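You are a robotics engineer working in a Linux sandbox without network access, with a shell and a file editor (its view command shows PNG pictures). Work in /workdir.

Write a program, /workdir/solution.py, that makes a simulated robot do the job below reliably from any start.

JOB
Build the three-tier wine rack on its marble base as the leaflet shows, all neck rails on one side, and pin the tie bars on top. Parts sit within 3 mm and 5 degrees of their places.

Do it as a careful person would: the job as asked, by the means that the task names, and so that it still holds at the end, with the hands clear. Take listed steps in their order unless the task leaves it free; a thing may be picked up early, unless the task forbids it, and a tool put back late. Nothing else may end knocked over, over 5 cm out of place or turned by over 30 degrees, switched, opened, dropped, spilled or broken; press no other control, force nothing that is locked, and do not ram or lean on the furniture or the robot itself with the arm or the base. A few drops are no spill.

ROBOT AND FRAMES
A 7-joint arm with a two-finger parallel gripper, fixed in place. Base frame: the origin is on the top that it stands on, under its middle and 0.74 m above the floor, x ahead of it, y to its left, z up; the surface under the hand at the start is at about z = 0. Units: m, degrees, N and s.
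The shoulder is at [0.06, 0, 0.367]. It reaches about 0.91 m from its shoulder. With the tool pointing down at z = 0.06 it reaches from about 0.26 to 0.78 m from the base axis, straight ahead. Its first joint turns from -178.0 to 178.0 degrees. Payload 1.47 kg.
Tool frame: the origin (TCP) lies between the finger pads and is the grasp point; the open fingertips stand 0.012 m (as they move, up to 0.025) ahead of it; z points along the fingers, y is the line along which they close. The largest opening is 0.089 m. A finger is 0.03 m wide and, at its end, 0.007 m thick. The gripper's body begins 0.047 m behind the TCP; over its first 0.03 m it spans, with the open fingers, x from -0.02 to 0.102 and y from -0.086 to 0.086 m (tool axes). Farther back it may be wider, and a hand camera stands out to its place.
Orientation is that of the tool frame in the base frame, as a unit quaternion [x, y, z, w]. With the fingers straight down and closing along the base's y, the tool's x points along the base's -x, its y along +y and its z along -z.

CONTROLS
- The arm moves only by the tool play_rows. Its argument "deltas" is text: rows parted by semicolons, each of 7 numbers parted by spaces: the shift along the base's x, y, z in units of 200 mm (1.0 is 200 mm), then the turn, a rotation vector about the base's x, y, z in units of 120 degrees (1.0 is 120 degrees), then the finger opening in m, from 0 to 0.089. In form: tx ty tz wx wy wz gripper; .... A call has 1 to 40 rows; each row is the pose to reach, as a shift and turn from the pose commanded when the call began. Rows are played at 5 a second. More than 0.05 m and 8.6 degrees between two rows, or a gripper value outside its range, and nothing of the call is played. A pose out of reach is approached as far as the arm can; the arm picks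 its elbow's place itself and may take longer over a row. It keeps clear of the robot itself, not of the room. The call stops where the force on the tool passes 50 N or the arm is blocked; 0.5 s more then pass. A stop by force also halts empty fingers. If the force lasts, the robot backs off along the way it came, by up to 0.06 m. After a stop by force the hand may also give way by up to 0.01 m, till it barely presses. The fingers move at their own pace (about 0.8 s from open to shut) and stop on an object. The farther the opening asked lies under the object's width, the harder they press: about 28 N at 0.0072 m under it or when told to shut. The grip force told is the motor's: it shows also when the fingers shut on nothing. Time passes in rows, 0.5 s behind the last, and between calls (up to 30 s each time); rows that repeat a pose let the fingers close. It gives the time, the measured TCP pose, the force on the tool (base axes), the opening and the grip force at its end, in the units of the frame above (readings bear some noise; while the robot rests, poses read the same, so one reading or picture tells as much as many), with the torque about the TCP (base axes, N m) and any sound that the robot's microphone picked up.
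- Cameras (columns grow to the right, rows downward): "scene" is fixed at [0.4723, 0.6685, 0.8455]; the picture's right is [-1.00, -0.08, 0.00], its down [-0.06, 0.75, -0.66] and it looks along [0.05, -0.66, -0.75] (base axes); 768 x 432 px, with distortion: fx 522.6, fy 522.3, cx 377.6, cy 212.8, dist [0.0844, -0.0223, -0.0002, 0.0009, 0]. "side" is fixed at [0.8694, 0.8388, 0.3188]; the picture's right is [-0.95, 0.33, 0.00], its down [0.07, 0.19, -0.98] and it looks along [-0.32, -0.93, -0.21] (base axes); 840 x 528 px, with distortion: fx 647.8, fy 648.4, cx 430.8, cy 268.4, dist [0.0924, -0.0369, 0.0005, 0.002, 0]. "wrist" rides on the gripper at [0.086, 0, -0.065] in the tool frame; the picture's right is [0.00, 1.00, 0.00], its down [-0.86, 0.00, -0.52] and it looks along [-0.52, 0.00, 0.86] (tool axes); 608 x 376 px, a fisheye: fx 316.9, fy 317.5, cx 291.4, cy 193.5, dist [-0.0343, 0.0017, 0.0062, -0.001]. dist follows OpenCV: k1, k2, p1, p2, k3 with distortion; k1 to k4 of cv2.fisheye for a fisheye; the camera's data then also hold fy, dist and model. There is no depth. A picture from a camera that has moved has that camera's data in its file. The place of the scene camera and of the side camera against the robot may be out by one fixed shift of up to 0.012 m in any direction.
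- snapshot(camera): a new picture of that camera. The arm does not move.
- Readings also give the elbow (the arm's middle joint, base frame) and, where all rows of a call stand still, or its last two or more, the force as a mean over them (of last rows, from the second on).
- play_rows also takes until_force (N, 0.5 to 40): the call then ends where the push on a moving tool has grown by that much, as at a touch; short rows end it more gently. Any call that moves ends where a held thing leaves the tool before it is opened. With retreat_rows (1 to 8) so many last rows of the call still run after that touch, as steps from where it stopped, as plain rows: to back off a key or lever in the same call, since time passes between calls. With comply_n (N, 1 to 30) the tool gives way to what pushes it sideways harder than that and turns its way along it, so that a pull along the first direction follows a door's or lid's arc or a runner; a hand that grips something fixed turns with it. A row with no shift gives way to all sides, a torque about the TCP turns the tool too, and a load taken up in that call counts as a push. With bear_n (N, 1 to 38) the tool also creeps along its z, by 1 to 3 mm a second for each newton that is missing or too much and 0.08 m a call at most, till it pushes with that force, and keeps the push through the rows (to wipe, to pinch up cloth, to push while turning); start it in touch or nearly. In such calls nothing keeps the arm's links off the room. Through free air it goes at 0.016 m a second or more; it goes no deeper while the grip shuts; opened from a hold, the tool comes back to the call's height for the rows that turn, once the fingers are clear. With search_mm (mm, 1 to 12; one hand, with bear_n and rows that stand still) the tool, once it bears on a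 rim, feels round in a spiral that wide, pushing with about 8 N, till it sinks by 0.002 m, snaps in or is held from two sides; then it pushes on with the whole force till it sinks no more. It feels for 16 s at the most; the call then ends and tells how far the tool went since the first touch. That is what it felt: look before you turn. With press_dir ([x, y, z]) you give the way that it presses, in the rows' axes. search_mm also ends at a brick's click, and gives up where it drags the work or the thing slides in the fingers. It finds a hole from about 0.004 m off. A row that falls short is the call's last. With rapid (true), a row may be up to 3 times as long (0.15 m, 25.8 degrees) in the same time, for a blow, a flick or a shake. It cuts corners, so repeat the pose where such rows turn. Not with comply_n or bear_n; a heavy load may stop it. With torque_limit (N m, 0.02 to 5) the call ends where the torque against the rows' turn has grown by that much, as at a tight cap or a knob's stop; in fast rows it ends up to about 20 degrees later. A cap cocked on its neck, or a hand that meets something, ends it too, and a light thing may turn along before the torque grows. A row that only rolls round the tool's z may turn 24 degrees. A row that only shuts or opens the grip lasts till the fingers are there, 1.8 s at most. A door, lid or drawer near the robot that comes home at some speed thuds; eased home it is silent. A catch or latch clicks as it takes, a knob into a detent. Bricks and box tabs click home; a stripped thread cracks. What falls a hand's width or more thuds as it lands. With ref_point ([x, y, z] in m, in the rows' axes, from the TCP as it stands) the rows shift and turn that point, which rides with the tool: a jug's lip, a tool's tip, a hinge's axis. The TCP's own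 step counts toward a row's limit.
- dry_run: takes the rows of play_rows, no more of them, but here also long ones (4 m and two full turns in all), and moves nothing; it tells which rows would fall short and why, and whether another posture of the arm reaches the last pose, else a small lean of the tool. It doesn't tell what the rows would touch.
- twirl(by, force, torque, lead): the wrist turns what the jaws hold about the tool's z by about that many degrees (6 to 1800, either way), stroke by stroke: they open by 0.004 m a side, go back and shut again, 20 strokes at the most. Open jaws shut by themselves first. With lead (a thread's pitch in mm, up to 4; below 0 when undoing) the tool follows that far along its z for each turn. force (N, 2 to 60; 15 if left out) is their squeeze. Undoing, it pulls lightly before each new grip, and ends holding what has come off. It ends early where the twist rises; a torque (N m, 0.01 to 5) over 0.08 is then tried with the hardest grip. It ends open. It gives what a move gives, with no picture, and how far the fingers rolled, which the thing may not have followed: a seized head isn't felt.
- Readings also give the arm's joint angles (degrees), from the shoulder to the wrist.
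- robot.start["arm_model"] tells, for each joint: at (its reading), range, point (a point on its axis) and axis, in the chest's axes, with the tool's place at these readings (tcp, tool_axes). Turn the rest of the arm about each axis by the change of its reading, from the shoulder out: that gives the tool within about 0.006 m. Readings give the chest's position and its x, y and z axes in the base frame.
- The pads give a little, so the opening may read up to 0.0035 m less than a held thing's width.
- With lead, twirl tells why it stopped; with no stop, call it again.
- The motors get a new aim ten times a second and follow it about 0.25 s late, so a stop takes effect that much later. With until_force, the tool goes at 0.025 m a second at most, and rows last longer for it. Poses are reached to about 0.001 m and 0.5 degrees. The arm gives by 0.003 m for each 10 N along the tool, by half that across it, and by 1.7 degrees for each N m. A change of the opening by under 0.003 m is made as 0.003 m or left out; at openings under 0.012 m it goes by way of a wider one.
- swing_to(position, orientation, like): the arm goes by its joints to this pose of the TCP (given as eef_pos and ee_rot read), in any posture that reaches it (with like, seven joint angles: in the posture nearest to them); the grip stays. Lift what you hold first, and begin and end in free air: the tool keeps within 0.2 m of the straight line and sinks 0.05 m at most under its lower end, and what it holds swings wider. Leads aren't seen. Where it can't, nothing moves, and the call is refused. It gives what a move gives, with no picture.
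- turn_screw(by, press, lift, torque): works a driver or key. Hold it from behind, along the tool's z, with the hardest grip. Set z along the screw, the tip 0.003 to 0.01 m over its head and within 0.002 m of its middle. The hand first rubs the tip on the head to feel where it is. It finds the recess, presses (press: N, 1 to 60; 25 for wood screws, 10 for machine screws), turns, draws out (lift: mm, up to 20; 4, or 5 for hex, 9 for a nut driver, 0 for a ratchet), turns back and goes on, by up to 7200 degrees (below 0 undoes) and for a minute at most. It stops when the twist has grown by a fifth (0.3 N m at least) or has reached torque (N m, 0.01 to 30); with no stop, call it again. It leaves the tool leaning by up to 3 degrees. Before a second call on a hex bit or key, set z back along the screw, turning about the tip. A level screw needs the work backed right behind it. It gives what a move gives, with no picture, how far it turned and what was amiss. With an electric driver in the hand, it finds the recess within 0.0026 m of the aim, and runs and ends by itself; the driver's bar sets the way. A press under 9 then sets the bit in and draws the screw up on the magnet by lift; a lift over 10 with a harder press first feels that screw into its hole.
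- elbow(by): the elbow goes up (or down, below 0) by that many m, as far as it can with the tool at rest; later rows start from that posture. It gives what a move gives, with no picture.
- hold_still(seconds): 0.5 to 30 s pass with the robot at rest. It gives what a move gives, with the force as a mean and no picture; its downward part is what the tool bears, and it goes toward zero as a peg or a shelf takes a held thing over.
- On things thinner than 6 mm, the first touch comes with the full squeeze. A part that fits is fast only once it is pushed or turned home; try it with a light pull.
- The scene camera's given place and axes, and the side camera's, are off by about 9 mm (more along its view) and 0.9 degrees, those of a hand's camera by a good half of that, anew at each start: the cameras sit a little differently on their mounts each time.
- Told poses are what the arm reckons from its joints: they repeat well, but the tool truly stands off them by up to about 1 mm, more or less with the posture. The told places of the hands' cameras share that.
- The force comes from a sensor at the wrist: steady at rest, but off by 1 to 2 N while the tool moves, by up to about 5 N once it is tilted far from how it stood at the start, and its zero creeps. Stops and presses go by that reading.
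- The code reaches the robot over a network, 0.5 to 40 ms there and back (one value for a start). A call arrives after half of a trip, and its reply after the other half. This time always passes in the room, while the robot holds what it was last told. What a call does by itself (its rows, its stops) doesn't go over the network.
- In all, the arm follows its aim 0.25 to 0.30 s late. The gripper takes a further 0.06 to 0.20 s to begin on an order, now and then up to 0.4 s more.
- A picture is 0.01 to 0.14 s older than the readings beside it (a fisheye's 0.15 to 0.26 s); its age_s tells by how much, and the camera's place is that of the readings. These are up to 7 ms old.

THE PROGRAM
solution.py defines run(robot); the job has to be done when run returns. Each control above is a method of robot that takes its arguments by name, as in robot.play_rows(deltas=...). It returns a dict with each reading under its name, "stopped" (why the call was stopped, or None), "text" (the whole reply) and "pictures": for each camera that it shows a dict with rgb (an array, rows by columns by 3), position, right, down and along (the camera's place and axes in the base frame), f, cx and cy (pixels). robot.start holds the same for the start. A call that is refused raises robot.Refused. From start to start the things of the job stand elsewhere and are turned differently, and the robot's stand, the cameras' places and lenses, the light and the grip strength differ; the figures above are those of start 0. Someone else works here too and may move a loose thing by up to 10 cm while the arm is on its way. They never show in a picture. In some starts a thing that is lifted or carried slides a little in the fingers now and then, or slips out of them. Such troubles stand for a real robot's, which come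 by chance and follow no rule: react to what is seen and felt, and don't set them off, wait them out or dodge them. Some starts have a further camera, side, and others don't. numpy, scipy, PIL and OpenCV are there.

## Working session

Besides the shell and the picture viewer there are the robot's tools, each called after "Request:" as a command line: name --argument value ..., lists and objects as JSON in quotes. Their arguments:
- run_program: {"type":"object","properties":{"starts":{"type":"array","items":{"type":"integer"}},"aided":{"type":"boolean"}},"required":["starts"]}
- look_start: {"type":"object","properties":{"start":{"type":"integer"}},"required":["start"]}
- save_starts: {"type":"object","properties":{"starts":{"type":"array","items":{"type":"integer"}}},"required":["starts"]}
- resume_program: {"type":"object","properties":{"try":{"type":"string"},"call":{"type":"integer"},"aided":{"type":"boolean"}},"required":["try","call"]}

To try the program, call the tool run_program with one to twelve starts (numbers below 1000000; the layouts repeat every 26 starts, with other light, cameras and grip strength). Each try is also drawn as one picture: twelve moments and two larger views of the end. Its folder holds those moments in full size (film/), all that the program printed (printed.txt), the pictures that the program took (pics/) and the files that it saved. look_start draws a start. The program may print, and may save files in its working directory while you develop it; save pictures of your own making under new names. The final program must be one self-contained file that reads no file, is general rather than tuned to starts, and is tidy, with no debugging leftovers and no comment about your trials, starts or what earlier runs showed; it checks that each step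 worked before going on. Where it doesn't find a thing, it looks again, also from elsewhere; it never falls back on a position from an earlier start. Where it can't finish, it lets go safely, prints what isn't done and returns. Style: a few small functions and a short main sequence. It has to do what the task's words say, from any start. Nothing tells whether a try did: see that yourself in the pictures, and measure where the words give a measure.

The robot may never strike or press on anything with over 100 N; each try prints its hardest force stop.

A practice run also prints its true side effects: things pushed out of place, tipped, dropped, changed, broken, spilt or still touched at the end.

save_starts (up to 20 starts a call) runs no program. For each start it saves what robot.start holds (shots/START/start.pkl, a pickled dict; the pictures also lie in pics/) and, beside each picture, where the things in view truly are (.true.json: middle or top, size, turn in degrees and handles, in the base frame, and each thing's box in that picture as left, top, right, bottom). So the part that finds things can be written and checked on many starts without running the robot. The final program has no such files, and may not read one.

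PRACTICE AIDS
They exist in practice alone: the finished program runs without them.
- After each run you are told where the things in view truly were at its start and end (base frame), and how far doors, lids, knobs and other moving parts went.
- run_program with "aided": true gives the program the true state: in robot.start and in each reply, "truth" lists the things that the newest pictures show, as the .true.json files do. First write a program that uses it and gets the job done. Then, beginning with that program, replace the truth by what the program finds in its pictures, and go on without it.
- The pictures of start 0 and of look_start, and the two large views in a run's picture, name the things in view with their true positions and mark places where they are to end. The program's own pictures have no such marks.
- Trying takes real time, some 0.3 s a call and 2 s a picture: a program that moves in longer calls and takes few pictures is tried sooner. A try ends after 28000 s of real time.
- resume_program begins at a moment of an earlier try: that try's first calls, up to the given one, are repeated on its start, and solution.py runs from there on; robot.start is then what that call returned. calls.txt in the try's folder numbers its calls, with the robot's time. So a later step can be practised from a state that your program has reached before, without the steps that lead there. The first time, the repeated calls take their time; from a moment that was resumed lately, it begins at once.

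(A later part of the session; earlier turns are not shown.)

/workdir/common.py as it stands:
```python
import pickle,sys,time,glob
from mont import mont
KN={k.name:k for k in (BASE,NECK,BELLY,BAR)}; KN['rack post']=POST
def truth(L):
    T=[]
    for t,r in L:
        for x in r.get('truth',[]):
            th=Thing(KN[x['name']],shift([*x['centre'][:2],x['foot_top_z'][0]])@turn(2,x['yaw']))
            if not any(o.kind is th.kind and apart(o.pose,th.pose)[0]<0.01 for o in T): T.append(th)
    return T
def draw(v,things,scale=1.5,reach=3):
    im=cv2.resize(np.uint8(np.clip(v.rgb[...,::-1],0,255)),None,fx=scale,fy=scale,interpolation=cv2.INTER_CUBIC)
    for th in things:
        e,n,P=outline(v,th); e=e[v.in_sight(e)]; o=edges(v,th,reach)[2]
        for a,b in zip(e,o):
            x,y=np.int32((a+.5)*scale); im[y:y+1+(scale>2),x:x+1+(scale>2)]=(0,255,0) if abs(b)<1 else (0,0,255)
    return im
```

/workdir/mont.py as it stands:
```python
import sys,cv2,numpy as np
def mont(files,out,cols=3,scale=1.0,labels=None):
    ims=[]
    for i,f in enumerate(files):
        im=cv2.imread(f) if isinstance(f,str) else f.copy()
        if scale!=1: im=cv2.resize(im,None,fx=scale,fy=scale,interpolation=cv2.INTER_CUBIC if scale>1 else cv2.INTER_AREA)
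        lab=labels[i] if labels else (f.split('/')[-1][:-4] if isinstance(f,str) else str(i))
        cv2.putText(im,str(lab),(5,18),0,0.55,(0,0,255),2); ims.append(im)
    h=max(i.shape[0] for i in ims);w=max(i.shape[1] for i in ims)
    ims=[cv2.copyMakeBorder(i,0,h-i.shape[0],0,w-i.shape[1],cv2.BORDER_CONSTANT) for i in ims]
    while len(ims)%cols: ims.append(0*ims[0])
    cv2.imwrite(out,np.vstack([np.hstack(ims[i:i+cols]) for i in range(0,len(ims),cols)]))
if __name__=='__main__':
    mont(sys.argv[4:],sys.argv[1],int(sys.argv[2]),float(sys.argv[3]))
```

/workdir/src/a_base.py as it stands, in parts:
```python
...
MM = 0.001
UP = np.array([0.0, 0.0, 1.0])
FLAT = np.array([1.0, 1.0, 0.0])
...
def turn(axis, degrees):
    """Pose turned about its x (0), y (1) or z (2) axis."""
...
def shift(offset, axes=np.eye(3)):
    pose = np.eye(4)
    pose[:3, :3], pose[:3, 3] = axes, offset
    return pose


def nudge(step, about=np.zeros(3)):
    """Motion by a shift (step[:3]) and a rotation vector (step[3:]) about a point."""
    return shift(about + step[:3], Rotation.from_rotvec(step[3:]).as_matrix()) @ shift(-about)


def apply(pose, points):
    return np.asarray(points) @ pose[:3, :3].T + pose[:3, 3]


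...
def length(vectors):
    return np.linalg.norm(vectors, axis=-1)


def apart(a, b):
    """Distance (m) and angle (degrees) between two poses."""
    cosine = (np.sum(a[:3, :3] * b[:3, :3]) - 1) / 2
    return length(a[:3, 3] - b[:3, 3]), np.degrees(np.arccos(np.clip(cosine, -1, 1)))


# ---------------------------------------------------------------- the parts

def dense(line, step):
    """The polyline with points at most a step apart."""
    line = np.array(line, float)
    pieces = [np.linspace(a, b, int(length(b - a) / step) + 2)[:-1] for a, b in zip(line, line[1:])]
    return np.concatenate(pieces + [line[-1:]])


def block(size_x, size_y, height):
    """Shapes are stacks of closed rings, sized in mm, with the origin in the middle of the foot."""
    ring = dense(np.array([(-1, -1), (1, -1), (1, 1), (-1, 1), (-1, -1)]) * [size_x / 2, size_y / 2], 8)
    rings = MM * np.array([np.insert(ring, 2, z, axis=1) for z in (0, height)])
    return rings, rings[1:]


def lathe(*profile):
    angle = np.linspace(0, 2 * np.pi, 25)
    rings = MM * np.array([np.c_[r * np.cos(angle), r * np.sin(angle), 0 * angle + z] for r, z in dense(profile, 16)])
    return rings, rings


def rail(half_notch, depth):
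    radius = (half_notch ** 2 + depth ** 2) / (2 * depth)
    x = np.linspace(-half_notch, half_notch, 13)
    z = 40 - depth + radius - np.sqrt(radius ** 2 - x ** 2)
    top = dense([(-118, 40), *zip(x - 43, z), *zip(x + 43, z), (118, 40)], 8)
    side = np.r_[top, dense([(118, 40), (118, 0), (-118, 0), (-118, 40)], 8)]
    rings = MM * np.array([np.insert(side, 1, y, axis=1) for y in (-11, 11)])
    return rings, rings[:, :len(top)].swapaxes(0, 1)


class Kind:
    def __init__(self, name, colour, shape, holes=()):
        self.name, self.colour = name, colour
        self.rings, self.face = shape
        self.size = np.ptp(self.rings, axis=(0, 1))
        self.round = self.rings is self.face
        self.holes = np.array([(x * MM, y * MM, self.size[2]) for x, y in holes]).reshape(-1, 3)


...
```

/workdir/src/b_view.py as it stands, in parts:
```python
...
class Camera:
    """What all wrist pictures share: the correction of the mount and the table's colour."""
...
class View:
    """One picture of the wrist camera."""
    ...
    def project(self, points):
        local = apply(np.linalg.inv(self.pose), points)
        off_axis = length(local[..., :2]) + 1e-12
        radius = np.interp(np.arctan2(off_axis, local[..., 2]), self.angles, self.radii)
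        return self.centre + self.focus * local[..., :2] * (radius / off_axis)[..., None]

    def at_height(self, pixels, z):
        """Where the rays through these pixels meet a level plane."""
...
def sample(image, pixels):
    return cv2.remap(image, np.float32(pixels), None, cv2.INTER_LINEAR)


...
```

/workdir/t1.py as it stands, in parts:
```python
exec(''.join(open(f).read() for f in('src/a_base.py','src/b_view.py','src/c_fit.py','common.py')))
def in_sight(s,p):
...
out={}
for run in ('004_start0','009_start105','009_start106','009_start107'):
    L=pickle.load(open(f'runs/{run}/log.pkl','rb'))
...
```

```bash
cd /workdir && cat > t3.py <<'E'
exec(open('t1.py').read().split("out={}")[0])
cal=pickle.load(open('cal.pkl','rb'))
def load(run):
    L=pickle.load(open(f'runs/{run}/log.pkl','rb')); cam=Camera(); cam.mount=cal[run][0]
    return [View(cam,r['pictures']['wrist'],0.089) for t,r in L if t not in('move','start') and 'wrist' in r.get('pictures',{})]
V=load('009_start107')
a,b=V[9].at_height(np.array([[270.,53],[452,286]]),0); print(a,b,length(a-b))
u=(b-a)/length(b-a); n=np.cross(UP,u); n*=np.sign(n@a)
for ang in range(10,50,3):
    w=UP*np.cos(np.radians(ang))+n*np.sin(np.radians(ang))
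    S,T=np.meshgrid(np.arange(0.03,0.38,0.002),np.arange(0.02,0.16,0.002)); P=a+S[...,None]*u+T[...,None]*w
    I=[sample(V[i].rgb,V[i].project(P))[...,1].ravel() for i in(9,6)]
    print(ang,round(np.corrcoef(I)[0,1],2),end='; ')
ims=[]
for run,vs in(('009_start107',(1,2,3)),('009_start106',(0,1,3))):
  V=load(run)
  for z in(0.07,0.085,0.10):
    Y,X=np.meshgrid(np.arange(0.3,-0.3,-0.001),np.arange(0.25,-0.1,-0.001)); P=np.dstack([X,Y,0*X+z])
    im=np.uint8(np.clip(np.dstack([sample(V[i].rgb,V[i].project(P))[...,2] for i in vs])*2,0,255)).copy()
    for k in range(0,600,50): im[::4,k]=255; im[min(k,349),::4]=255
    ims.append(im)
mont(ims,'v/a.png',3)
E
python t3.py
```

```text
[4.02522032e-01 8.48339131e-01 5.55111512e-17] [0.49805794 0.43197803 0.        ] 0.4271810783914112
10 0.74; 13 0.77; 16 0.81; 19 0.82; 22 0.83; 25 0.85; 28 0.84; 31 0.81; 34 0.77; 37 0.74; 40 0.71; 43 0.69; 46 0.66; 49 0.63; 
```

View /workdir/v/a.png

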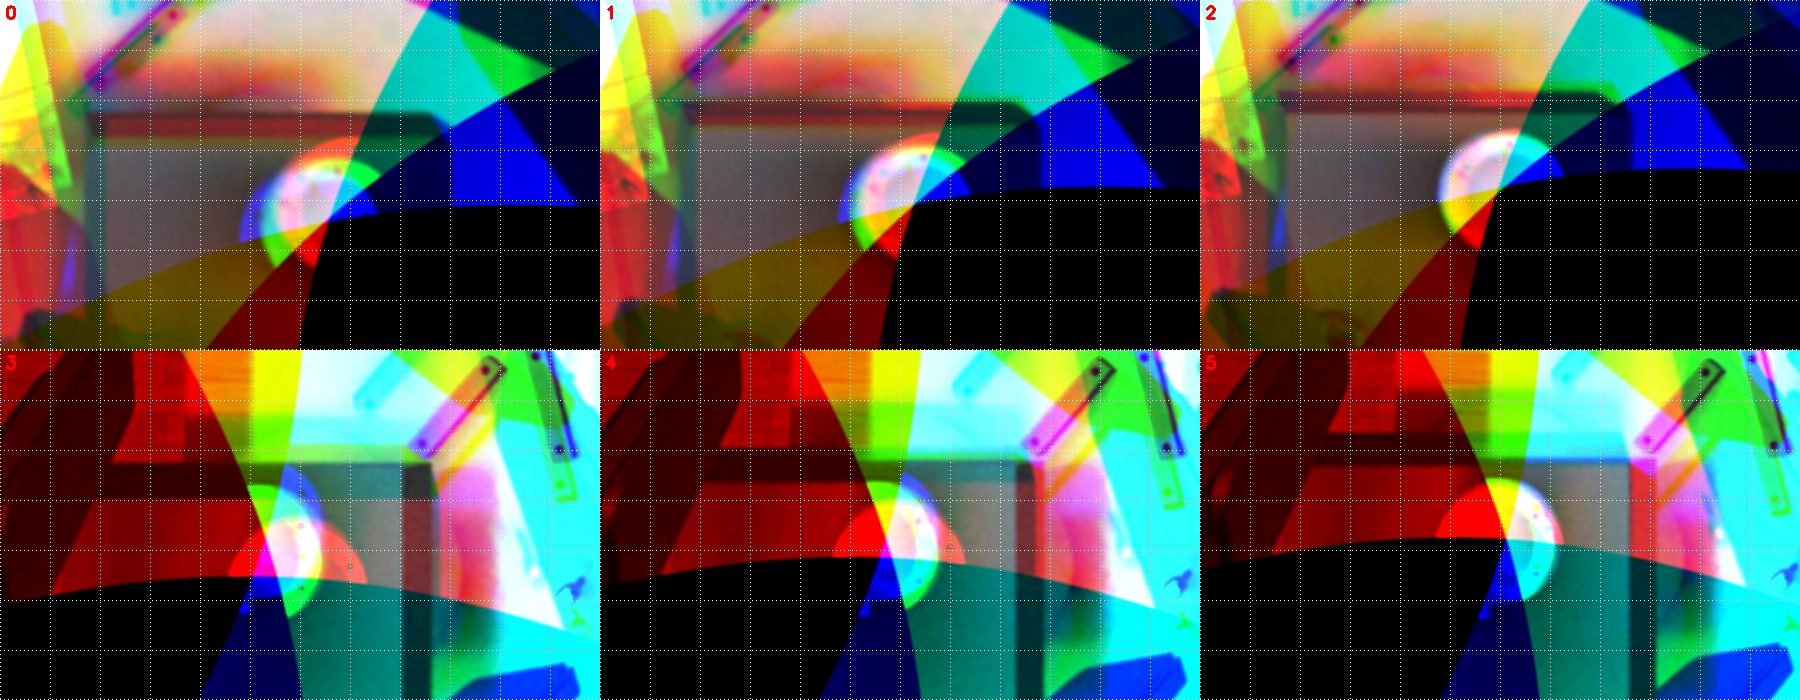

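```bash
cd /workdir && python - <<'E'
s=open('src/a_base.py').read()
s=s[:s.index("# ---------------------------------------------------------------- the parts")]
s+='''# ---------------------------------------------------------------- the parts

def dense(line, step):
    """The polyline with points at most a step apart."""
    line = np.array(line, float)
    pieces = [np.linspace(a, b, int(length(b - a) / step) + 2)[:-1] for a, b in zip(line, line[1:])]
    return np.concatenate(pieces + [line[-1:]])


def block(size_x, size_y, height, step=8):
    """Shapes are stacks of closed rings, sized in mm, with the origin in the middle of the foot."""
    ring = dense(np.array([(-1, -1), (1, -1), (1, 1), (-1, 1), (-1, -1)]) * [size_x / 2, size_y / 2], step)
    return MM * np.array([np.insert(ring, 2, z, axis=1) for z in (0, height)])


def lathe(*profile):
    angle = np.linspace(0, 2 * np.pi, 25)
    return MM * np.array([np.c_[r * np.cos(angle), r * np.sin(angle), 0 * angle + z] for r, z in dense(profile, 16)])


def rail(half_notch, depth):
    """A rail's shape and its notched top face."""
    radius = (half_notch ** 2 + depth ** 2) / (2 * depth)
    x = np.linspace(-half_notch, half_notch, 13)
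    z = 40 - depth + radius - np.sqrt(radius ** 2 - x ** 2)
    top = dense([(-118, 40), *zip(x - 43, z), *zip(x + 43, z), (118, 40)], 8)
    side = np.r_[top, dense([(118, 40), (118, 0), (-118, 0), (-118, 40)], 8)]
    rings = MM * np.array([np.insert(side, 1, y, axis=1) for y in (-11, 11)])
    return rings, rings[:, :len(top)].swapaxes(0, 1)


class Kind:
    """A sort of part; its face is the surface whose outline shows best while it stands upright."""

    def __init__(self, name, colour, rings, face=None, holes=(), is_round=False):
        self.name, self.colour, self.rings, self.is_round = name, colour, rings, is_round
        self.face = rings if face is None else face
        self.size = np.ptp(rings, axis=(0, 1))
        self.holes = np.array([(x * MM, 0, self.size[2]) for x in holes])


BASE = Kind('marble base', 'pale', block(260, 160, 35), block(260, 160, 18.3)[1:])
HOLDER = Kind('post holder', 'wood', block(200, 148, 22), block(200, 148, 22.8)[1:])
NECK = Kind('neck rail', 'wood', *rail(15, 10), holes=(-102, 102))
BELLY = Kind('belly rail', 'wood', *rail(35, 22), holes=(-102, 102))
BAR = Kind('tie bar', 'brown', block(138, 24, 14), holes=(-55, 55))
POST = Kind('post', 'black', lathe((2.8, 0), (5, 3), (5, 15), (11, 15), (11, 77), (5, 77), (5, 89), (2.8, 92)),
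            is_round=True)
PIN = Kind('pin', 'brass', lathe((2.8, 0), (5, 3), (5, 28), (10.7, 28), (10.7, 40), (7.2, 44)), is_round=True)
RIM = lathe((5.4, 0))[0]
SOCKETS = MM * np.array(list(product((-78, -26, 26, 78), (-52, 0, 52), (7,))))


@dataclass(eq=False)
class Thing:
    kind: Kind
    pose: np.ndarray

    @property
    def points(self):
        return apply(self.pose, self.kind.rings).reshape(-1, 3)

    @property
    def middle(self):
        return apply(self.pose, UP * self.kind.size[2] / 2)

    @property
    def upright(self):
        return self.pose[2, 2] > 0.8


'''
open('src/a_base.py','w').write(s)
E
cat > src/b_view.py <<'E'
# ---------------------------------------------------------------- pictures

FINGER = ((0, 7, 25), (0, 7, 6), (0, 12, 4), (0, 14, -12), (4, 22, -18), (4, 35, -32), (4, 43, -62))  # inner, outer, z
CONTRAST = {'pale': (1, 0, 0), 'wood': (1, 0, -1), 'brown': (1.5, -0.8, -1), 'brass': (0.6, 0.6, -1.3),
            'black': (-0.4, -0.4, -0.2)}
ON_TABLE = np.diag([0.02, 0.02, 0, 0, 0, 0.1])
FIXED = np.zeros((6, 6))


def fingers(opening):
    """The shapes of both fingers in the tool frame."""
    drawn_back = 12.5 * (opening / 0.089) ** 2
    rings = MM * np.array([[(-15, a, z), (-15, b, z), (15, b, z), (15, a, z), (-15, a, z)] for a, b, z in FINGER])
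    rings += [0, opening / 2, -drawn_back * MM]
    return rings, rings * [1, -1, 1]


def sample(image, pixels):
    """The image's values at an array of pixel positions."""
    shape = pixels.shape[:-1]
    grid = np.float32(pixels).reshape(shape[0], -1, 2)
    return cv2.remap(image, grid, None, cv2.INTER_LINEAR).reshape(shape + image.shape[2:])


def paint(canvas, rings):
    """Fills the silhouette of a shape whose rings are given in pixels."""
    rings = np.int32(np.round(rings * 16))
    quads = np.stack([rings[:-1, :-1], rings[:-1, 1:], rings[1:, 1:], rings[1:, :-1]], 2).reshape(-1, 4, 2)
    for polygon in (rings[0], rings[-1], *quads):
        cv2.fillPoly(canvas, [polygon], 1, shift=4)
    return canvas


def grow(mask, cells):
    return cv2.dilate(np.uint8(mask), cv2.getStructuringElement(cv2.MORPH_ELLIPSE, (2 * cells + 1,) * 2))


def tones(rgb):
    """Lightness, warmth and greenness on a log scale."""
    red, green, blue = np.moveaxis(np.log(rgb + 6), -1, 0)
    return np.stack([green, red - blue, green - (red + blue) / 2], -1)


class Camera:
    """What all wrist pictures share: the table's tones as a colour reference and the correction of the mount."""

    def __init__(self, picture):
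        found = tones(cv2.blur(np.float32(picture['rgb']), (5, 5))).reshape(-1, 3)
        found = found[found[:, 0] > 3.9]
        self.table = np.median(found[found[:, 1] < np.percentile(found[:, 1], 5) + 0.17], 0)
        self.mount = np.eye(4)


class View:
    """One picture of the wrist camera."""

    def __init__(self, camera, picture, tool, opening):
        self.camera, self.tool, self.opening = camera, tool, opening
        axes = np.array([picture['right'], picture['down'], picture['along']]).T
        self.told = shift(picture['position'], Rotation.from_matrix(axes).as_matrix())
        self.focus = np.array([picture['f'], picture['fy']])
        self.centre = np.array([picture['cx'], picture['cy']])
        self.angles = np.linspace(0, 1.5, 300)
        self.radii = self.angles * np.polyval([*picture['dist'][::-1], 1], self.angles ** 2)
        self.rgb = cv2.GaussianBlur(np.float32(picture['rgb']), (0, 0), 0.6)
        self.mask_hand()

    @property
    def pose(self):
        return self.told @ self.camera.mount

    def mask_hand(self, held=None):
        """Marks the pixels that show the room rather than the fingers, their load or the rim of the lens."""
        rows, columns = np.indices(self.rgb.shape[:2])
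        hidden = np.uint8(np.hypot(columns - self.centre[0], rows - self.centre[1]) > 1.01 * self.focus[0])
        hidden[[0, -1]] = hidden[:, [0, -1]] = 1
        for finger in fingers(self.opening):
            paint(hidden, self.project(apply(self.tool, finger)))
        if held:
            paint(hidden, self.project(apply(held.pose, held.kind.rings)))
        self.sight = 1 - grow(hidden, 5)

    def project(self, points):
        local = apply(np.linalg.inv(self.pose), points)
        off_axis = length(local[..., :2]) + 1e-12
        radius = np.interp(np.arctan2(off_axis, local[..., 2]), self.angles, self.radii)
        return self.centre + self.focus * local[..., :2] * (radius / off_axis)[..., None]

    def in_sight(self, pixels):
        return sample(self.sight, pixels) > 0

    def likeness(self, colour, pixels):
        """From 0 to 1, how well these pixels suit a material."""
        light, warm, green = np.moveaxis(tones(sample(self.rgb, pixels)) - self.camera.table, -1, 0)
        table = expit((0.2 - warm) / 0.03) * expit((0.45 - light) / 0.05) * expit((0.08 - green) / 0.015)
        black = expit((-0.4 - light) / 0.1) * expit((0.58 - warm) / 0.04)
        brown = expit((-0.03 - green) / 0.01) * expit((0.15 - light) / 0.08)
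        others = {'pale': expit((light + 0.1) / 0.08) * expit((0.54 - warm) / 0.03),
                  'wood': expit((warm - 0.53) / 0.04) * expit(green / 0.012) * expit((light + 0.5) / 0.2),
                  'brown': brown, 'black': black, 'brass': (1 - black) * (1 - brown)}
        return table if colour == 'table' else (1 - table) * others[colour]


def outline(view, thing, zoom=4):
    """Pixels in sight along the thing's expected outline and holes, their outward normals and their points in space."""
    points = apply(thing.pose, thing.kind.face if thing.upright else thing.kind.rings)
    pixels = view.project(points)
    low, high = np.clip([pixels.min((0, 1)) - 2, pixels.max((0, 1)) + 2], 0, view.rgb.shape[1::-1])
    canvas = paint(np.zeros(np.int32((high - low) * zoom + 1)[::-1], np.uint8), (pixels - low) * zoom)
    points = points.reshape(-1, 3)
    for hole in thing.kind.holes if thing.upright else ():
        rim = apply(thing.pose, hole + RIM)
        cv2.fillPoly(canvas, [np.int32((view.project(rim) - low) * zoom * 16)], 0, shift=4)
        points = np.r_[points, rim]
    lines = [c[:, 0] for c in cv2.findContours(canvas, cv2.RETR_LIST, cv2.CHAIN_APPROX_NONE)[0] if len(c) > 30]
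    if not lines:
        return np.zeros((0, 2)), np.zeros((0, 2)), np.zeros((0, 3))
    edge = np.concatenate([c[::6] for c in lines]) / zoom + low
    along = np.concatenate([(np.roll(c, -5, 0) - np.roll(c, 5, 0))[::6] for c in lines])
    normals = along[:, ::-1] * [-1, 1] / np.maximum(length(along), 1)[:, None]
    seen = view.in_sight(edge)
    return edge[seen], normals[seen], points[cKDTree(view.project(points)).query(edge[seen])[1]]


E
cat > src/c_fit.py <<'E'
def edges(view, thing, reach):
    """For each outline point: its place, its normal and how many pixels out the pictured edge lies (nan if none)."""
    pixels, normals, points = outline(view, thing)
    if not len(pixels):
        return points, normals, np.zeros(0)
    steps, out = np.arange(-reach, reach + 0.1, 0.5), normals[:, None]
    line = pixels[:, None] + steps[:, None] * out
    inner, outer = sample(view.rgb, line - 0.75 * out), sample(view.rgb, line + 0.75 * out)
    fall = (inner ** GAMMA - outer ** GAMMA) @ CONTRAST[thing.kind.colour] / (GAMMA * inner.mean((1, 2))[:, None] ** (GAMMA - 1) + 1e-3)
    before, here, after = fall[:, :-2], fall[:, 1:-1], fall[:, 2:]
    plausible = (0.15 + view.likeness(thing.kind.colour, line - 2 * out)) * (1 - 0.5 * (steps / reach) ** 2)
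    merit = here * (here > before) * (here >= after) * plausible[:, 1:-1]
    best = np.arange(len(merit)), merit.argmax(1)
    offsets = steps[best[1] + 1] + 0.25 * (after - before)[best] / np.maximum((2 * here - before - after)[best], 1e-6)
    return points, normals, np.where(merit[best] > 4, offsets, np.nan)
GAMMA = 2

def fit(views, groups, reaches=(8, 5, 3, 2), freedom=ON_TABLE, mount_freedom=FIXED):
    """Moves each rigid group of things, and the camera's mount, until the outlines lie on the pictured edges."""
    moved = np.zeros(6 * len(groups) + 6)
    for reach in reaches:
        stiffness, pull = np.eye(len(moved)), -moved
        pivots = [np.mean([thing.middle for thing in group], 0) for group in groups]
        for view, (k, group) in product(views, enumerate(groups)):
            points, normals, offsets = map(np.concatenate, zip(*(edges(view, thing, reach) for thing in group)))
            points, normals, offsets = (a[np.isfinite(offsets)] for a in (points, normals, offsets))
            flow = (view.project(points[:, None] + 1e-5 * np.eye(3)) - view.project(points)[:, None]) / 1e-5
            slope = np.sum(flow * normals[:, None], -1)
            axes, eye = view.pose[:3, :3], view.pose[:3, 3]
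            rows = np.c_[np.c_[slope, np.cross(points - pivots[k], slope)] @ freedom,
                         -np.c_[slope @ axes, np.cross(points - eye, slope) @ axes] @ mount_freedom]
            weighted = rows.T / (1 + (offsets / (0.3 * reach)) ** 2)
            columns = np.r_[6 * k:6 * k + 6, -6:0]
            stiffness[np.ix_(columns, columns)] += weighted @ rows
            pull[columns] += weighted @ offsets
        step = np.linalg.solve(stiffness, pull)
        moved += step
        for group, pivot, own in zip(groups, pivots, step.reshape(-1, 6)):
            for thing in group:
                thing.pose = nudge(freedom @ own, pivot) @ thing.pose
        views[0].camera.mount = views[0].camera.mount @ nudge(mount_freedom @ step[-6:])


def match(views, thing):
    """Share of the thing's outline, as far as it is in sight, that lies on pictured edges."""
    offsets = np.concatenate([edges(view, thing, 3)[2] for view in views])
    return np.sum(np.abs(offsets) < 1.2) / (len(offsets) + 10)


def overhead(views, colour, centre, half, z, cell):
    """A level grid, each view's likeness to the material on it, and how squarely the view sees each cell."""
    axis = np.arange(-half, half, cell)
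    grid = np.stack(np.meshgrid(centre[0] + axis, centre[1] + axis, z), -1)[:, :, 0]
    values, weights = [], []
    for view in views:
        pixels, eye = view.project(grid), view.pose[:3, 3]
        values.append(view.likeness(colour, pixels))
        weights.append(np.float32(view.in_sight(pixels) * ((eye[2] - z) / length(grid - eye)) ** 6))
    return grid, np.array(values), np.array(weights)


def sightings(views, kind, posture, centre, half, count, cell=0.003):
    """The likeliest places of a kind of thing, found by sweeping its plan over the table."""
    shape = apply(posture, kind.face if posture[2, 2] > 0.8 else kind.rings)
    grid, values, weights = overhead(views, kind.colour, centre, half, shape[..., 2].max() - 0.008 * kind.is_round, cell)
    evidence = (values * weights).sum(0) / (weights.sum(0) + 0.003)
    radius = length(shape[..., :2]).max()
    middle = int(radius / cell) + 4
    best, best_yaw = np.zeros((2, *evidence.shape))
    for yaw in np.arange(0, 180 if posture[2, 2] > 0.8 else 360, np.degrees(2 * cell / radius)):
        plan = paint(np.zeros((2 * middle + 1,) * 2, np.uint8), apply(turn(2, yaw), shape)[..., :2] / cell + middle)
        ring = grow(plan, 2) - plan
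        score = cv2.filter2D(evidence, -1, plan / plan.sum() - ring / ring.sum())
        best_yaw[score > best] = yaw
        best = np.maximum(best, score)
    peaks = np.argwhere((best == cv2.dilate(best, np.ones((9, 9)))) & (best > 0.2))
    peaks = sorted(map(tuple, peaks), key=lambda peak: -best[peak])[:count]
    out = [Thing(kind, shift(grid[peak] * FLAT) @ turn(2, best_yaw[peak]) @ posture) for peak in peaks]
    for t, p in zip(out, peaks): t.score = best[p]  #DBG
    return out


E
cat > t4.py <<'E'
exec(''.join(open(f).read() for f in('src/a_base.py','src/b_view.py','src/c_fit.py','common.py')))
M=np.diag([0.01]*3+[0.02]*3)
ims=[]
for run in ('009_start105','009_start106','009_start107'):
    L=pickle.load(open(f'runs/{run}/log.pkl','rb')); cam=Camera(L[0][1]['pictures']['wrist']); V=[]
    for t,r in L:
        if 'eef_pos' in r: tool=shift(r['eef_pos'],Rotation.from_quat(r['ee_rot']).as_matrix())
        elif t in('ring1','ring2','base'): V.append(View(cam,r['pictures']['wrist'],tool,0.089))
    TH=truth(L); t0=time.time()
    def show(tag): print(run,tag,np.round(cam.mount[:3,3]*1000,2),np.round(np.degrees(Rotation.from_matrix(cam.mount[:3,:3]).as_rotvec()),3),round(time.time()-t0,1))
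    c=np.array([0.4,0.3 if '107' in run else -0.2,0])
    B=sightings(V,BASE,np.eye(4),c,0.8,3,0.006); print([round(b.score,2) for b in B])
    fit(V,[B[:1]],(16,12,8,5,3,2,2),mount_freedom=M); show('base')
    for v in V: v.mask_hand()
    found=B[:1]
    for kind,n in((HOLDER,3),(NECK,14),(BAR,5),(PIN,10)):
        C=sightings(V,kind,np.eye(4),c,0.8,n); o=[]
        for t in C:
            alt=[t]+([Thing(BELLY,t.pose)] if kind is NECK else [])
            fit(V,[[a] for a in alt]); m=[match(V,a) for a in alt]; a=alt[np.argmax(m)]
            d=min([length(x.middle-a.middle) for x in TH if x.kind is a.kind]+[9])
            o.append('%.2f:%s%s'%(t.score,'/'.join('%.2f'%x for x in m),'*' if d<0.003 else ''))
            if max(m)>0.55: found.append(a)
        print('  ',kind.name,' '.join(o))
    fit(V,[[t] for t in found if t.kind in(NECK,BELLY)],(2,2,2),mount_freedom=M); show('rails')
    fit(V,[[t] for t in found],(2,2,2),mount_freedom=M); show('all')
    print('  bias',[(k.name,round(np.nanmedian(np.concatenate([edges(v,t,3)[2] for v in V for t in found+[x for x in TH if x.kind is POST] if t.kind is k])),2)) for k in(BASE,NECK,BAR,POST,PIN)])
    ims.append(draw(V[2],found,2))
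mont(ims[1:],'v/a.png',2)
E
sed -i 's/e,n,P=outline(v,th); e=e\[v.in_sight(e)\];/e,n,P=outline(v,th);/' common.py; python t4.py | sed 's/np.float64//g'
```

```text
[(0.81), (0.46), (0.36)]
009_start105 base [ -1.25  -1.12 -16.91] [-0.382  0.056 -0.373] 0.7
   post holder 0.48:0.87 0.38:0.16 0.38:0.46
   neck rail 0.67:0.98/0.54* 0.61:0.97/0.62* 0.60:0.97/0.66* 0.53:0.67/0.97* 0.50:0.65/0.98* 0.40:0.61/0.95* 0.31:0.16/0.10 0.29:0.10/0.08 0.25:0.41/0.25 0.25:0.10/0.08 0.24:0.07/0.04 0.24:0.09/0.08 0.23:0.08/0.09 0.23:0.06/0.11
   tie bar 0.75:0.97 0.69:0.90*
   pin 0.77:0.54 0.77:0.59 0.73:0.66 0.66:0.74 0.43:0.10 0.42:0.12 0.42:0.20 0.42:0.49 0.41:0.29 0.41:0.49
009_start105 rails [ -1.4   -2.1  -15.82] [-0.552  0.065 -0.417] 9.3
009_start105 all [ -1.4   -2.15 -16.12] [-0.557  0.067 -0.398] 9.9
  bias [('marble base', (-0.33)), ('neck rail', (-0.1)), ('tie bar', (0.11)), ('post', (-0.1)), ('pin', (-0.45))]
[(0.86), (0.51), (0.4)]
009_start106 base [-1.04 -3.57 -6.1 ] [ 0.078  0.276 -0.114] 0.7
   post holder 0.49:0.88 0.41:0.44 0.34:0.13
   neck rail 0.67:0.99/0.70* 0.65:0.99/0.69* 0.61:0.99/0.66* 0.58:0.62/0.54 0.58:0.71/0.99* 0.55:0.66/0.99* 0.47:0.66/0.97* 0.31:0.23/0.12 0.29:0.20/0.11 0.29:0.19/0.20 0.27:0.16/0.21 0.25:0.11/0.10 0.24:0.14/0.17 0.24:0.12/0.16
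   tie bar 0.71:0.81 0.67:0.92* 0.27:0.04 0.21:0.00
   pin 0.76:0.68 0.71:0.56 0.63:0.70 0.59:0.58 0.48:0.38 0.47:0.17 0.43:0.41 0.42:0.42 0.41:0.46 0.41:0.40
009_start106 rails [-0.64 -3.85 -4.67] [ 0.023  0.215 -0.182] 9.8
009_start106 all [-0.69 -4.   -5.11] [-0.003  0.221 -0.17 ] 10.4
  bias [('marble base', (-0.38)), ('neck rail', (-0.2)), ('tie bar', (0.13)), ('post', (-0.05)), ('pin', (-0.32))]
[(0.9), (0.49), (0.42)]
009_start107 base [-0.31 -2.35 -0.93] [-0.102  0.356  0.005] 0.7
   post holder 0.60:0.83 0.41:0.36 0.41:0.43
   neck rail 0.66:0.96/0.59* 0.64:0.97/0.64* 0.59:0.96/0.62* 0.53:0.60/0.93* 0.51:0.53/0.93* 0.48:0.47/0.90* 0.39:0.23/0.22 0.35:0.18/0.23 0.31:0.29/0.32 0.29:0.15/0.13 0.29:0.26/0.22 0.28:0.25/0.17 0.27:0.26/0.18 0.27:0.19/0.15
   tie bar 0.67:0.96 0.61:0.84*
   pin 0.74:0.64 0.72:0.62 0.71:0.52 0.67:0.69 0.48:0.20 0.44:0.40 0.44:0.39 0.44:0.29 0.42:0.38 0.42:0.13
009_start107 rails [ 0.79 -2.19  1.11] [-0.115  0.167 -0.177] 9.6
009_start107 all [ 0.77 -2.38  0.56] [-0.132  0.182 -0.152] 10.2
  bias [('marble base', (-0.43)), ('neck rail', (-0.16)), ('tie bar', (0.15)), ('post', (-0.06)), ('pin', (-0.61))]
```

```bash
cd /workdir && cat >> common.py <<'E'
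M=np.diag([0.01]*3+[0.02]*3)
def load(run,tags=None):
    L=pickle.load(open(f'runs/{run}/log.pkl','rb')); V=[]; cam=None
    for t,r in L:
        if 'eef_pos' in r: tool=shift(r['eef_pos'],Rotation.from_quat(r['ee_rot']).as_matrix()); g=r['opening']
        elif 'wrist' in r['pictures'] and (tags is None or t in tags):
            cam=cam or Camera(r['pictures']['wrist'])
            try: V.append(View(cam,r['pictures']['wrist'],tool,g))
            except UnboundLocalError: pass
    return L,cam,V
def mstr(m): return '%s %s'%(np.round(m[:3,3]*1000,2),np.round(np.degrees(Rotation.from_matrix(m[:3,:3]).as_rotvec()),2))
def crop(v,things,at,half=45,scale=4):
    im=draw(v,things,scale); c=np.int32(v.project(at)*scale); h=half*scale
    im=cv2.copyMakeBorder(im,h,h,h,h,cv2.BORDER_CONSTANT); c=np.clip(c,0,[607*scale,375*scale])
    return im[c[1]:c[1]+2*h,c[0]:c[0]+2*h].copy()
E
cat > t5.py <<'E'
exec(''.join(open(f).read() for f in('src/a_base.py','src/b_view.py','src/c_fit.py','common.py')))
GAMMA=1.7
K={k.name:k for k in(BASE,NECK,BELLY,BAR,POST)}
cal=pickle.load(open('cal.pkl','rb'))
for run in cal:
    L,cam,V=load(run); cam.mount=cal[run][0]; TH=[Thing(K[n],p) for n,p in cal[run][1]]
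    for v in V: v.mask_hand()
    fit(V,[[t] for t in TH if t.kind in(NECK,BELLY,POST)],(2,2,2),mount_freedom=M); print(run,mstr(cam.mount))
    cal[run]=(cam.mount,cal[run][1])
    H=sightings(V,HOLDER,np.eye(4),np.mean([t.middle for t in TH if t.kind is POST],0),0.25,1)[0]
    for t in([t for t in TH if t.kind is BASE][0],H):
        fit(V,[[t]]); A=[];b=[]
        for v in V:
            p,n,o=edges(v,t,2); k=np.abs(o)<1.3; p,n,o=p[k],n[k],o[k]
            sl=np.sum((v.project(p[:,None]+1e-5*np.eye(3))-v.project(p)[:,None])/1e-5*n[:,None],-1)@t.pose[:3,:3]; q=apply(np.linalg.inv(t.pose),p)
            A.append(np.c_[sl,np.cross(q,sl)[:,2],sl[:,:2]*q[:,:2]/t.kind.size[:2]]);b.append(o+0.1)
        print('  ',t.kind.name,'dx dy dz yaw dsx dsy',np.round(np.linalg.lstsq(np.concatenate(A),np.concatenate(b))[0]*1000,2))
    if run=='004_start0':
        P=sightings(V,PIN,np.eye(4),[0.4,-0.1],0.4,6); fit(V,[[p] for p in P]); print([(np.round(p.middle,4),round(p.score,2),round(match(V,p),2)) for p in P]); ims=[]
        c=sorted([(length(v.pose[:3,3]-p.middle),i,j) for i,v in enumerate(V) for j,p in enumerate(P[:4]) if v.in_sight(v.project(p.points)).all()])
        mont([crop(V[i],[P[j]],P[j].middle,40) for d,i,j in c[:20:2]],'v/a.png',5)
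pickle.dump(cal,open('cal.pkl','wb'))
E
python t5.py | sed 's/np.float64//g'
```

```text
004_start0 [-4.99  0.75 13.74] [-0.27 -0.3   1.14]
   marble base dx dy dz yaw dsx dsy [-0.38  0.13  0.59  0.94 -0.88 -0.92]
   post holder dx dy dz yaw dsx dsy [-0.32  0.05 -0.58 -0.54  0.04  0.15]
[(array([ 0.4693, -0.2688,  0.022 ]), (0.79), (0.79)), (array([ 0.4946, -0.1633,  0.022 ]), (0.7), (0.75)), (array([ 0.5257, -0.2264,  0.022 ]), (0.66), (0.79)), (array([0.3714, 0.0833, 0.022 ]), (0.66), (0.75)), (array([0.6037, 0.1104, 0.022 ]), (0.44), (0.28)), (array([0.7649, 0.2568, 0.022 ]), (0.43), (0.3))]
009_start105 [ -1.35  -2.17 -15.64] [-0.56  0.06 -0.42]
   marble base dx dy dz yaw dsx dsy [ 0.06  0.03  0.58  0.28 -0.84 -0.94]
   post holder dx dy dz yaw dsx dsy [ 0.31 -0.11 -0.82 -0.35  0.54  0.5 ]
009_start106 [-0.72 -3.98 -4.5 ] [ 0.    0.22 -0.17]
   marble base dx dy dz yaw dsx dsy [ 0.02  0.13  0.54 -0.52 -1.21 -1.05]
   post holder dx dy dz yaw dsx dsy [ 0.13 -0.1  -0.63  0.08  0.23  0.25]
009_start107 [ 0.96 -2.4   1.42] [-0.15  0.15 -0.16]
   marble base dx dy dz yaw dsx dsy [-0.26 -0.1   0.53 -0.68 -1.34 -1.1 ]
   post holder dx dy dz yaw dsx dsy [-0.04  0.11 -0.64 -0.21  0.25  0.21]
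```

View /workdir/v/a.png

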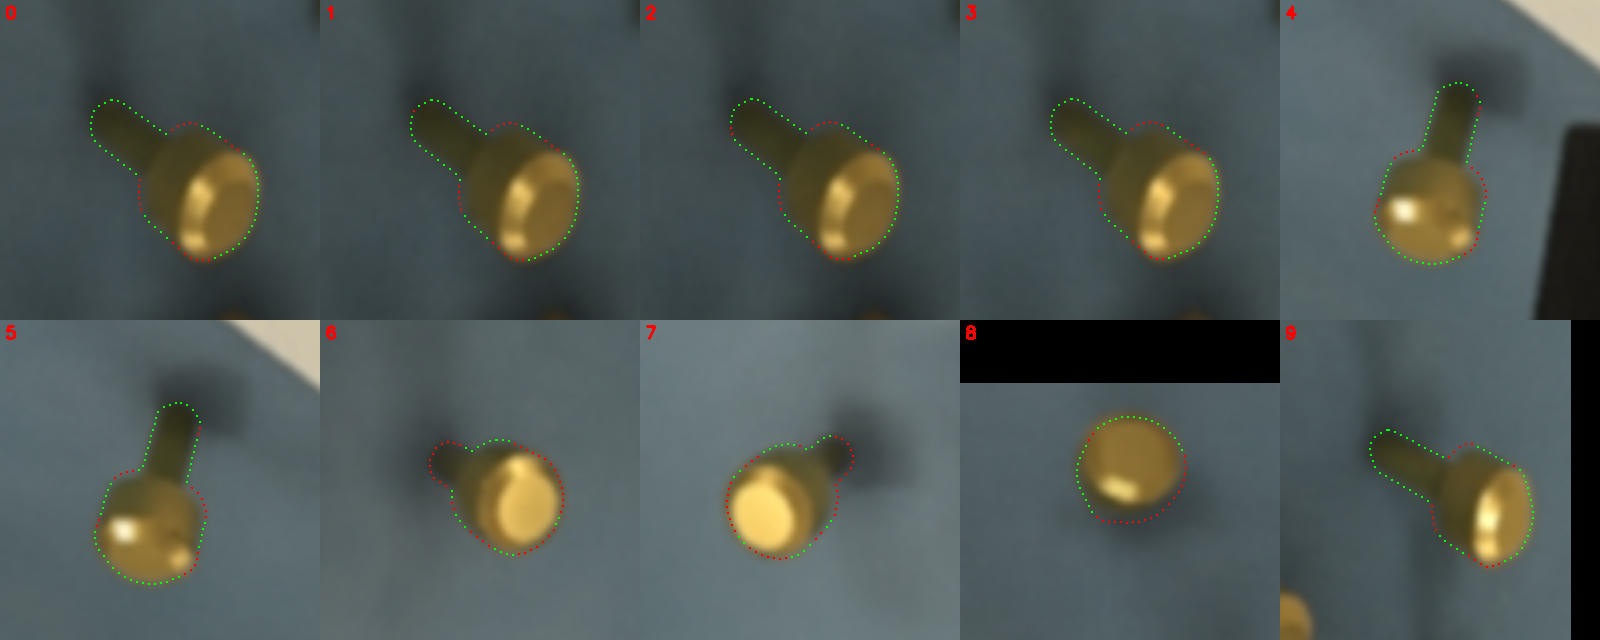

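```bash
cd /workdir && sed -i "s/'brass': (0.6, 0.6, -1.3)/'brass': (0.4, 0, -1)/" src/b_view.py && sed -i "s/^GAMMA = 2/GAMMA = 1.7/" src/c_fit.py && sed -i "s/block(260, 160, 18.3)/block(259, 159, 18.9)/; s/block(200, 148, 22.8)/block(200, 148, 22)/" src/a_base.py && cat > t6.py <<'E'
exec(''.join(open(f).read() for f in('src/a_base.py','src/b_view.py','src/c_fit.py','common.py')))
from scipy.optimize import minimize
cal=pickle.load(open('cal.pkl','rb'))
L,cam,V=load('004_start0'); cam.mount=cal['004_start0'][0]
for v in V: v.mask_hand()
P=sightings(V,PIN,np.eye(4),[0.4,-0.1],0.4,4); fit(V,[[p] for p in P]); print([round(match(V,p),2) for p in P])
c=sorted([(length(v.pose[:3,3]-p.middle),i,j) for i,v in enumerate(V) for j,p in enumerate(P) if v.in_sight(v.project(p.points)).all()])[:40]
def setp(x): PIN.rings=PIN.face=lathe((2.8,0),(5,3),(5,x[0]),(x[1],x[0]),(x[2],x[3]),(x[4],x[5]))
def cost(x):
    setp(x); o=np.concatenate([edges(V[i],P[j],3)[2] for d,i,j in c]); return np.nanmean(np.minimum((o+.1)**2,2))
x=np.array([28,10,10.8,40,7.2,44.])
for it in range(2):
    x=minimize(cost,x,method='Nelder-Mead',options=dict(initial_simplex=np.r_[[x],x+0.7*np.eye(6)],maxfev=150)).x; print(np.round(x,2),cost(x)); fit(V,[[p] for p in P],(2,2))
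print([round(match(V,p),2) for p in P])
mont([crop(V[i],[P[j]],P[j].middle,40) for d,i,j in c[6:16:2]],'v/a.png',5)
E
python t6.py | sed 's/np.float64//g'
```

```text
[(0.84), (0.81), (0.81), (0.84)]
[29.26 10.27 10.59 40.28  7.04 44.03] 0.1513912301393724
[29.47 10.24 10.5  40.45  7.27 44.01] 0.1388005029676004
[(0.93), (0.92), (0.91), (0.91)]
```

View /workdir/v/a.png

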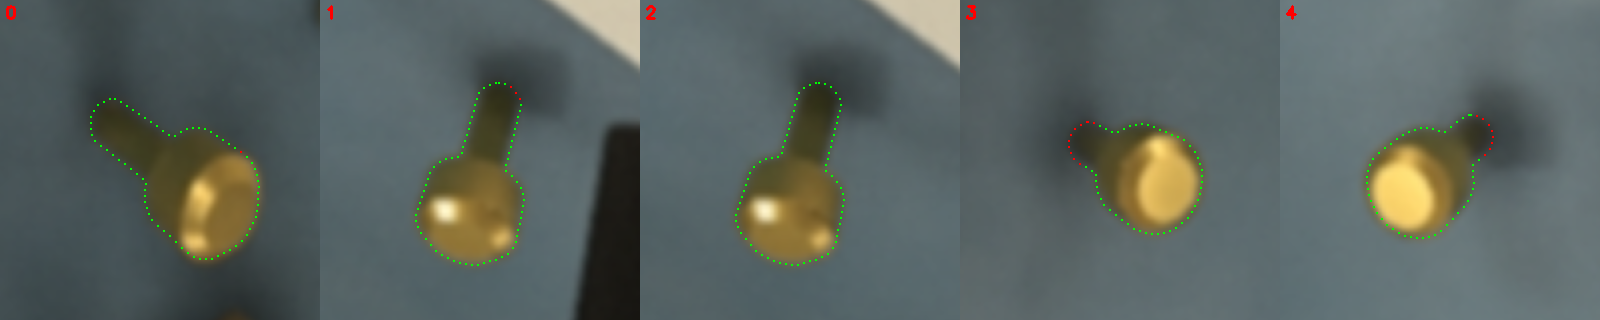

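```bash
cd /workdir && sed -i "s/(5, 28), (10.7, 28), (10.7, 40), (7.2, 44)/(5, 29.5), (10.5, 29.5), (10.5, 40.5), (7.2, 44)/" src/a_base.py && cat > t7.py <<'E'
exec(''.join(open(f).read() for f in('src/a_base.py','src/b_view.py','src/c_fit.py','common.py')))
cal=pickle.load(open('cal.pkl','rb'))
L,cam,V=load('007_start0'); cam.mount=cal['004_start0'][0]
for v in V: v.mask_hand()
starts=[(NECK,[0.4418,0.2669,0],23.7),(BELLY,[0.6485,-0.2402,0],-62),(POST,[0.385,-0.182,0.007],0),(POST,[0.42,-0.221,0.007],0),(PIN,[0.3721,0.0838,0],0)]
ims=[]
def rel(v,t):
    T=np.linalg.inv(v.tool)@t.pose; c=apply(np.linalg.inv(v.tool),t.pose[:3,3])*1000
    return '(%.1f %.1f %.1f p%.1f m%.2f)'%(*c,np.degrees(T[0,2]),match([v],t))
def inhand(v):
    F=np.zeros((6,6)); F[:3,:3]=v.tool[:3,:3]*[0.003,0,0.003]; F[3:,3:]=v.tool[:3,:3]*[0,0.03,0]; return F
for k,(kind,p,yaw) in enumerate(starts):
    vs=V[8*k:8*k+8]; t=Thing(kind,shift(p)@turn(2,yaw)); o=[]
    for v in vs[:3]: fit([v],[[t]]); o.append('%s m%.2f'%(np.round((t.pose[:2,3]-p[:2])*1000,1),match([v],t)))
    print(kind.name,'table',*o); G=np.linalg.inv(vs[2].tool)@t.pose; o=[rel(vs[2],t)]
    for v in vs[2:6]:
        t=Thing(kind,v.tool@G); fit([v],[[t]],(8,5,3,2,2),inhand(v)); o.append(rel(v,t))
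    print('   hand',*o); ims.append(draw(v,[t],1)[:,150:450].copy()); o=[]
    for d in([6,0,0],[-6,0,0],[0,6,0],[0,0,8],[4,4,-8]):
        t=Thing(kind,v.tool@shift([d[0]*MM,0,d[1]*MM])@turn(1,d[2])@G); m0=match([v],t); fit([v],[[t]],(16,12,8,5,3,2,2),inhand(v)); o.append('%.2f>'%m0+rel(v,t))
    print('   pert',*o)
mont(ims,'v/a.png',5)
L=pickle.load(open('runs/007_start78/log.pkl','rb')); last=None
for t,r in L[:45]:
    c=[x['centre'] for x in r.get('truth',[]) if x['name']=='belly rail' and x['centre'][1]<-0.15]
    if 'eef_pos' in r and 14<r['clock']<32: print(t,r['clock'],r['eef_pos'],c)
E
python t7.py | sed 's/np.float64//g'
```

```text
Traceback (most recent call last):
  File "/workdir/t7.py", line 3, in <module>
    L,cam,V=load('007_start0'); cam.mount=cal['004_start0'][0]
            ~~~~^^^^^^^^^^^^^^
  File "<string>", line 356, in load
FileNotFoundError: [Errno 2] No such file or directory: 'runs/007_start0/log.pkl'
```

View /workdir/v/a.png

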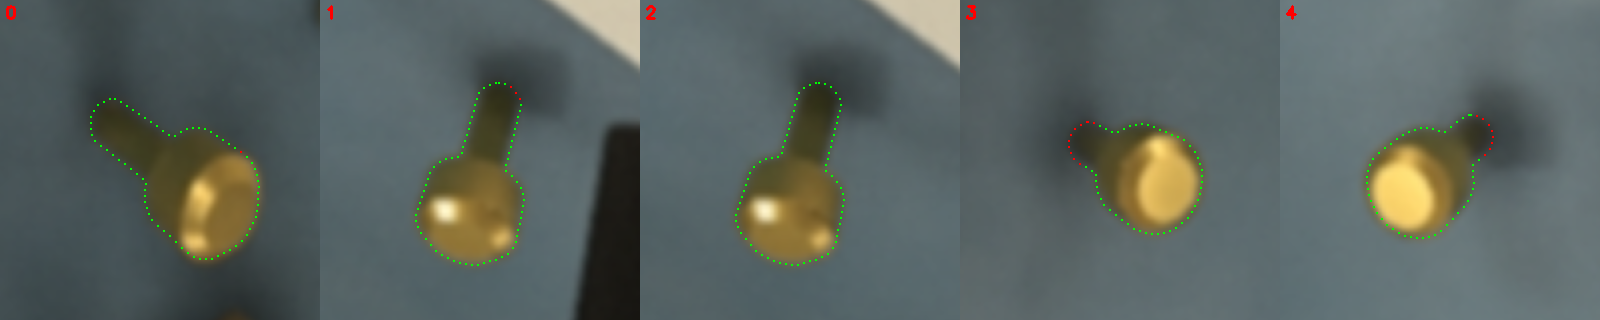

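```bash
cd /workdir && ls -la runs/*/log.pkl | awk '{print $5,$9}' | tr '\n' ' '; ls runs/005_start0 runs/005_start0/pics | head -20 | tr '\n' ' '; sed -i "s/007_start0/005_start0/; /^L=pickle.load(open('runs\/007_start78/,\$d" t7.py; python t7.py 2>&1| sed 's/np.float64//g' | tail -20; cut -c1-200 runs/007_start78/calls.txt | sed -n 28,33p
```

```text
16175936 runs/003_start0/log.pkl 31535777 runs/004_start0/log.pkl 13794434 runs/006_start0/log.pkl 13795285 runs/006_start10/log.pkl 13794083 runs/006_start11/log.pkl 13794509 runs/006_start2/log.pkl 13794506 runs/006_start4/log.pkl 13794841 runs/006_start5/log.pkl 13796410 runs/006_start8/log.pkl 13795129 runs/006_start9/log.pkl 21712255 runs/008_start103/log.pkl 21715906 runs/008_start104/log.pkl 21713360 runs/008_start106/log.pkl 16919904 runs/009_start105/log.pkl 15504795 runs/009_start106/log.pkl 16234244 runs/009_start107/log.pkl runs/005_start0: calls.txt film.png printed.txt solution.py Traceback (most recent call last):
  File "/workdir/t7.py", line 3, in <module>
    L,cam,V=load('005_start0'); cam.mount=cal['004_start0'][0]
            ~~~~^^^^^^^^^^^^^^
  File "<string>", line 356, in load
FileNotFoundError: [Errno 2] No such file or directory: 'runs/005_start0/log.pkl'
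28 30.7 s play_rows
29 33.9 s play_rows
30 35.7 s play_rows
31 35.7 s snapshot
32 36.9 s play_rows
33 38.1 s play_rowsls: cannot access 'runs/005_start0/pics': No such file or directory
```

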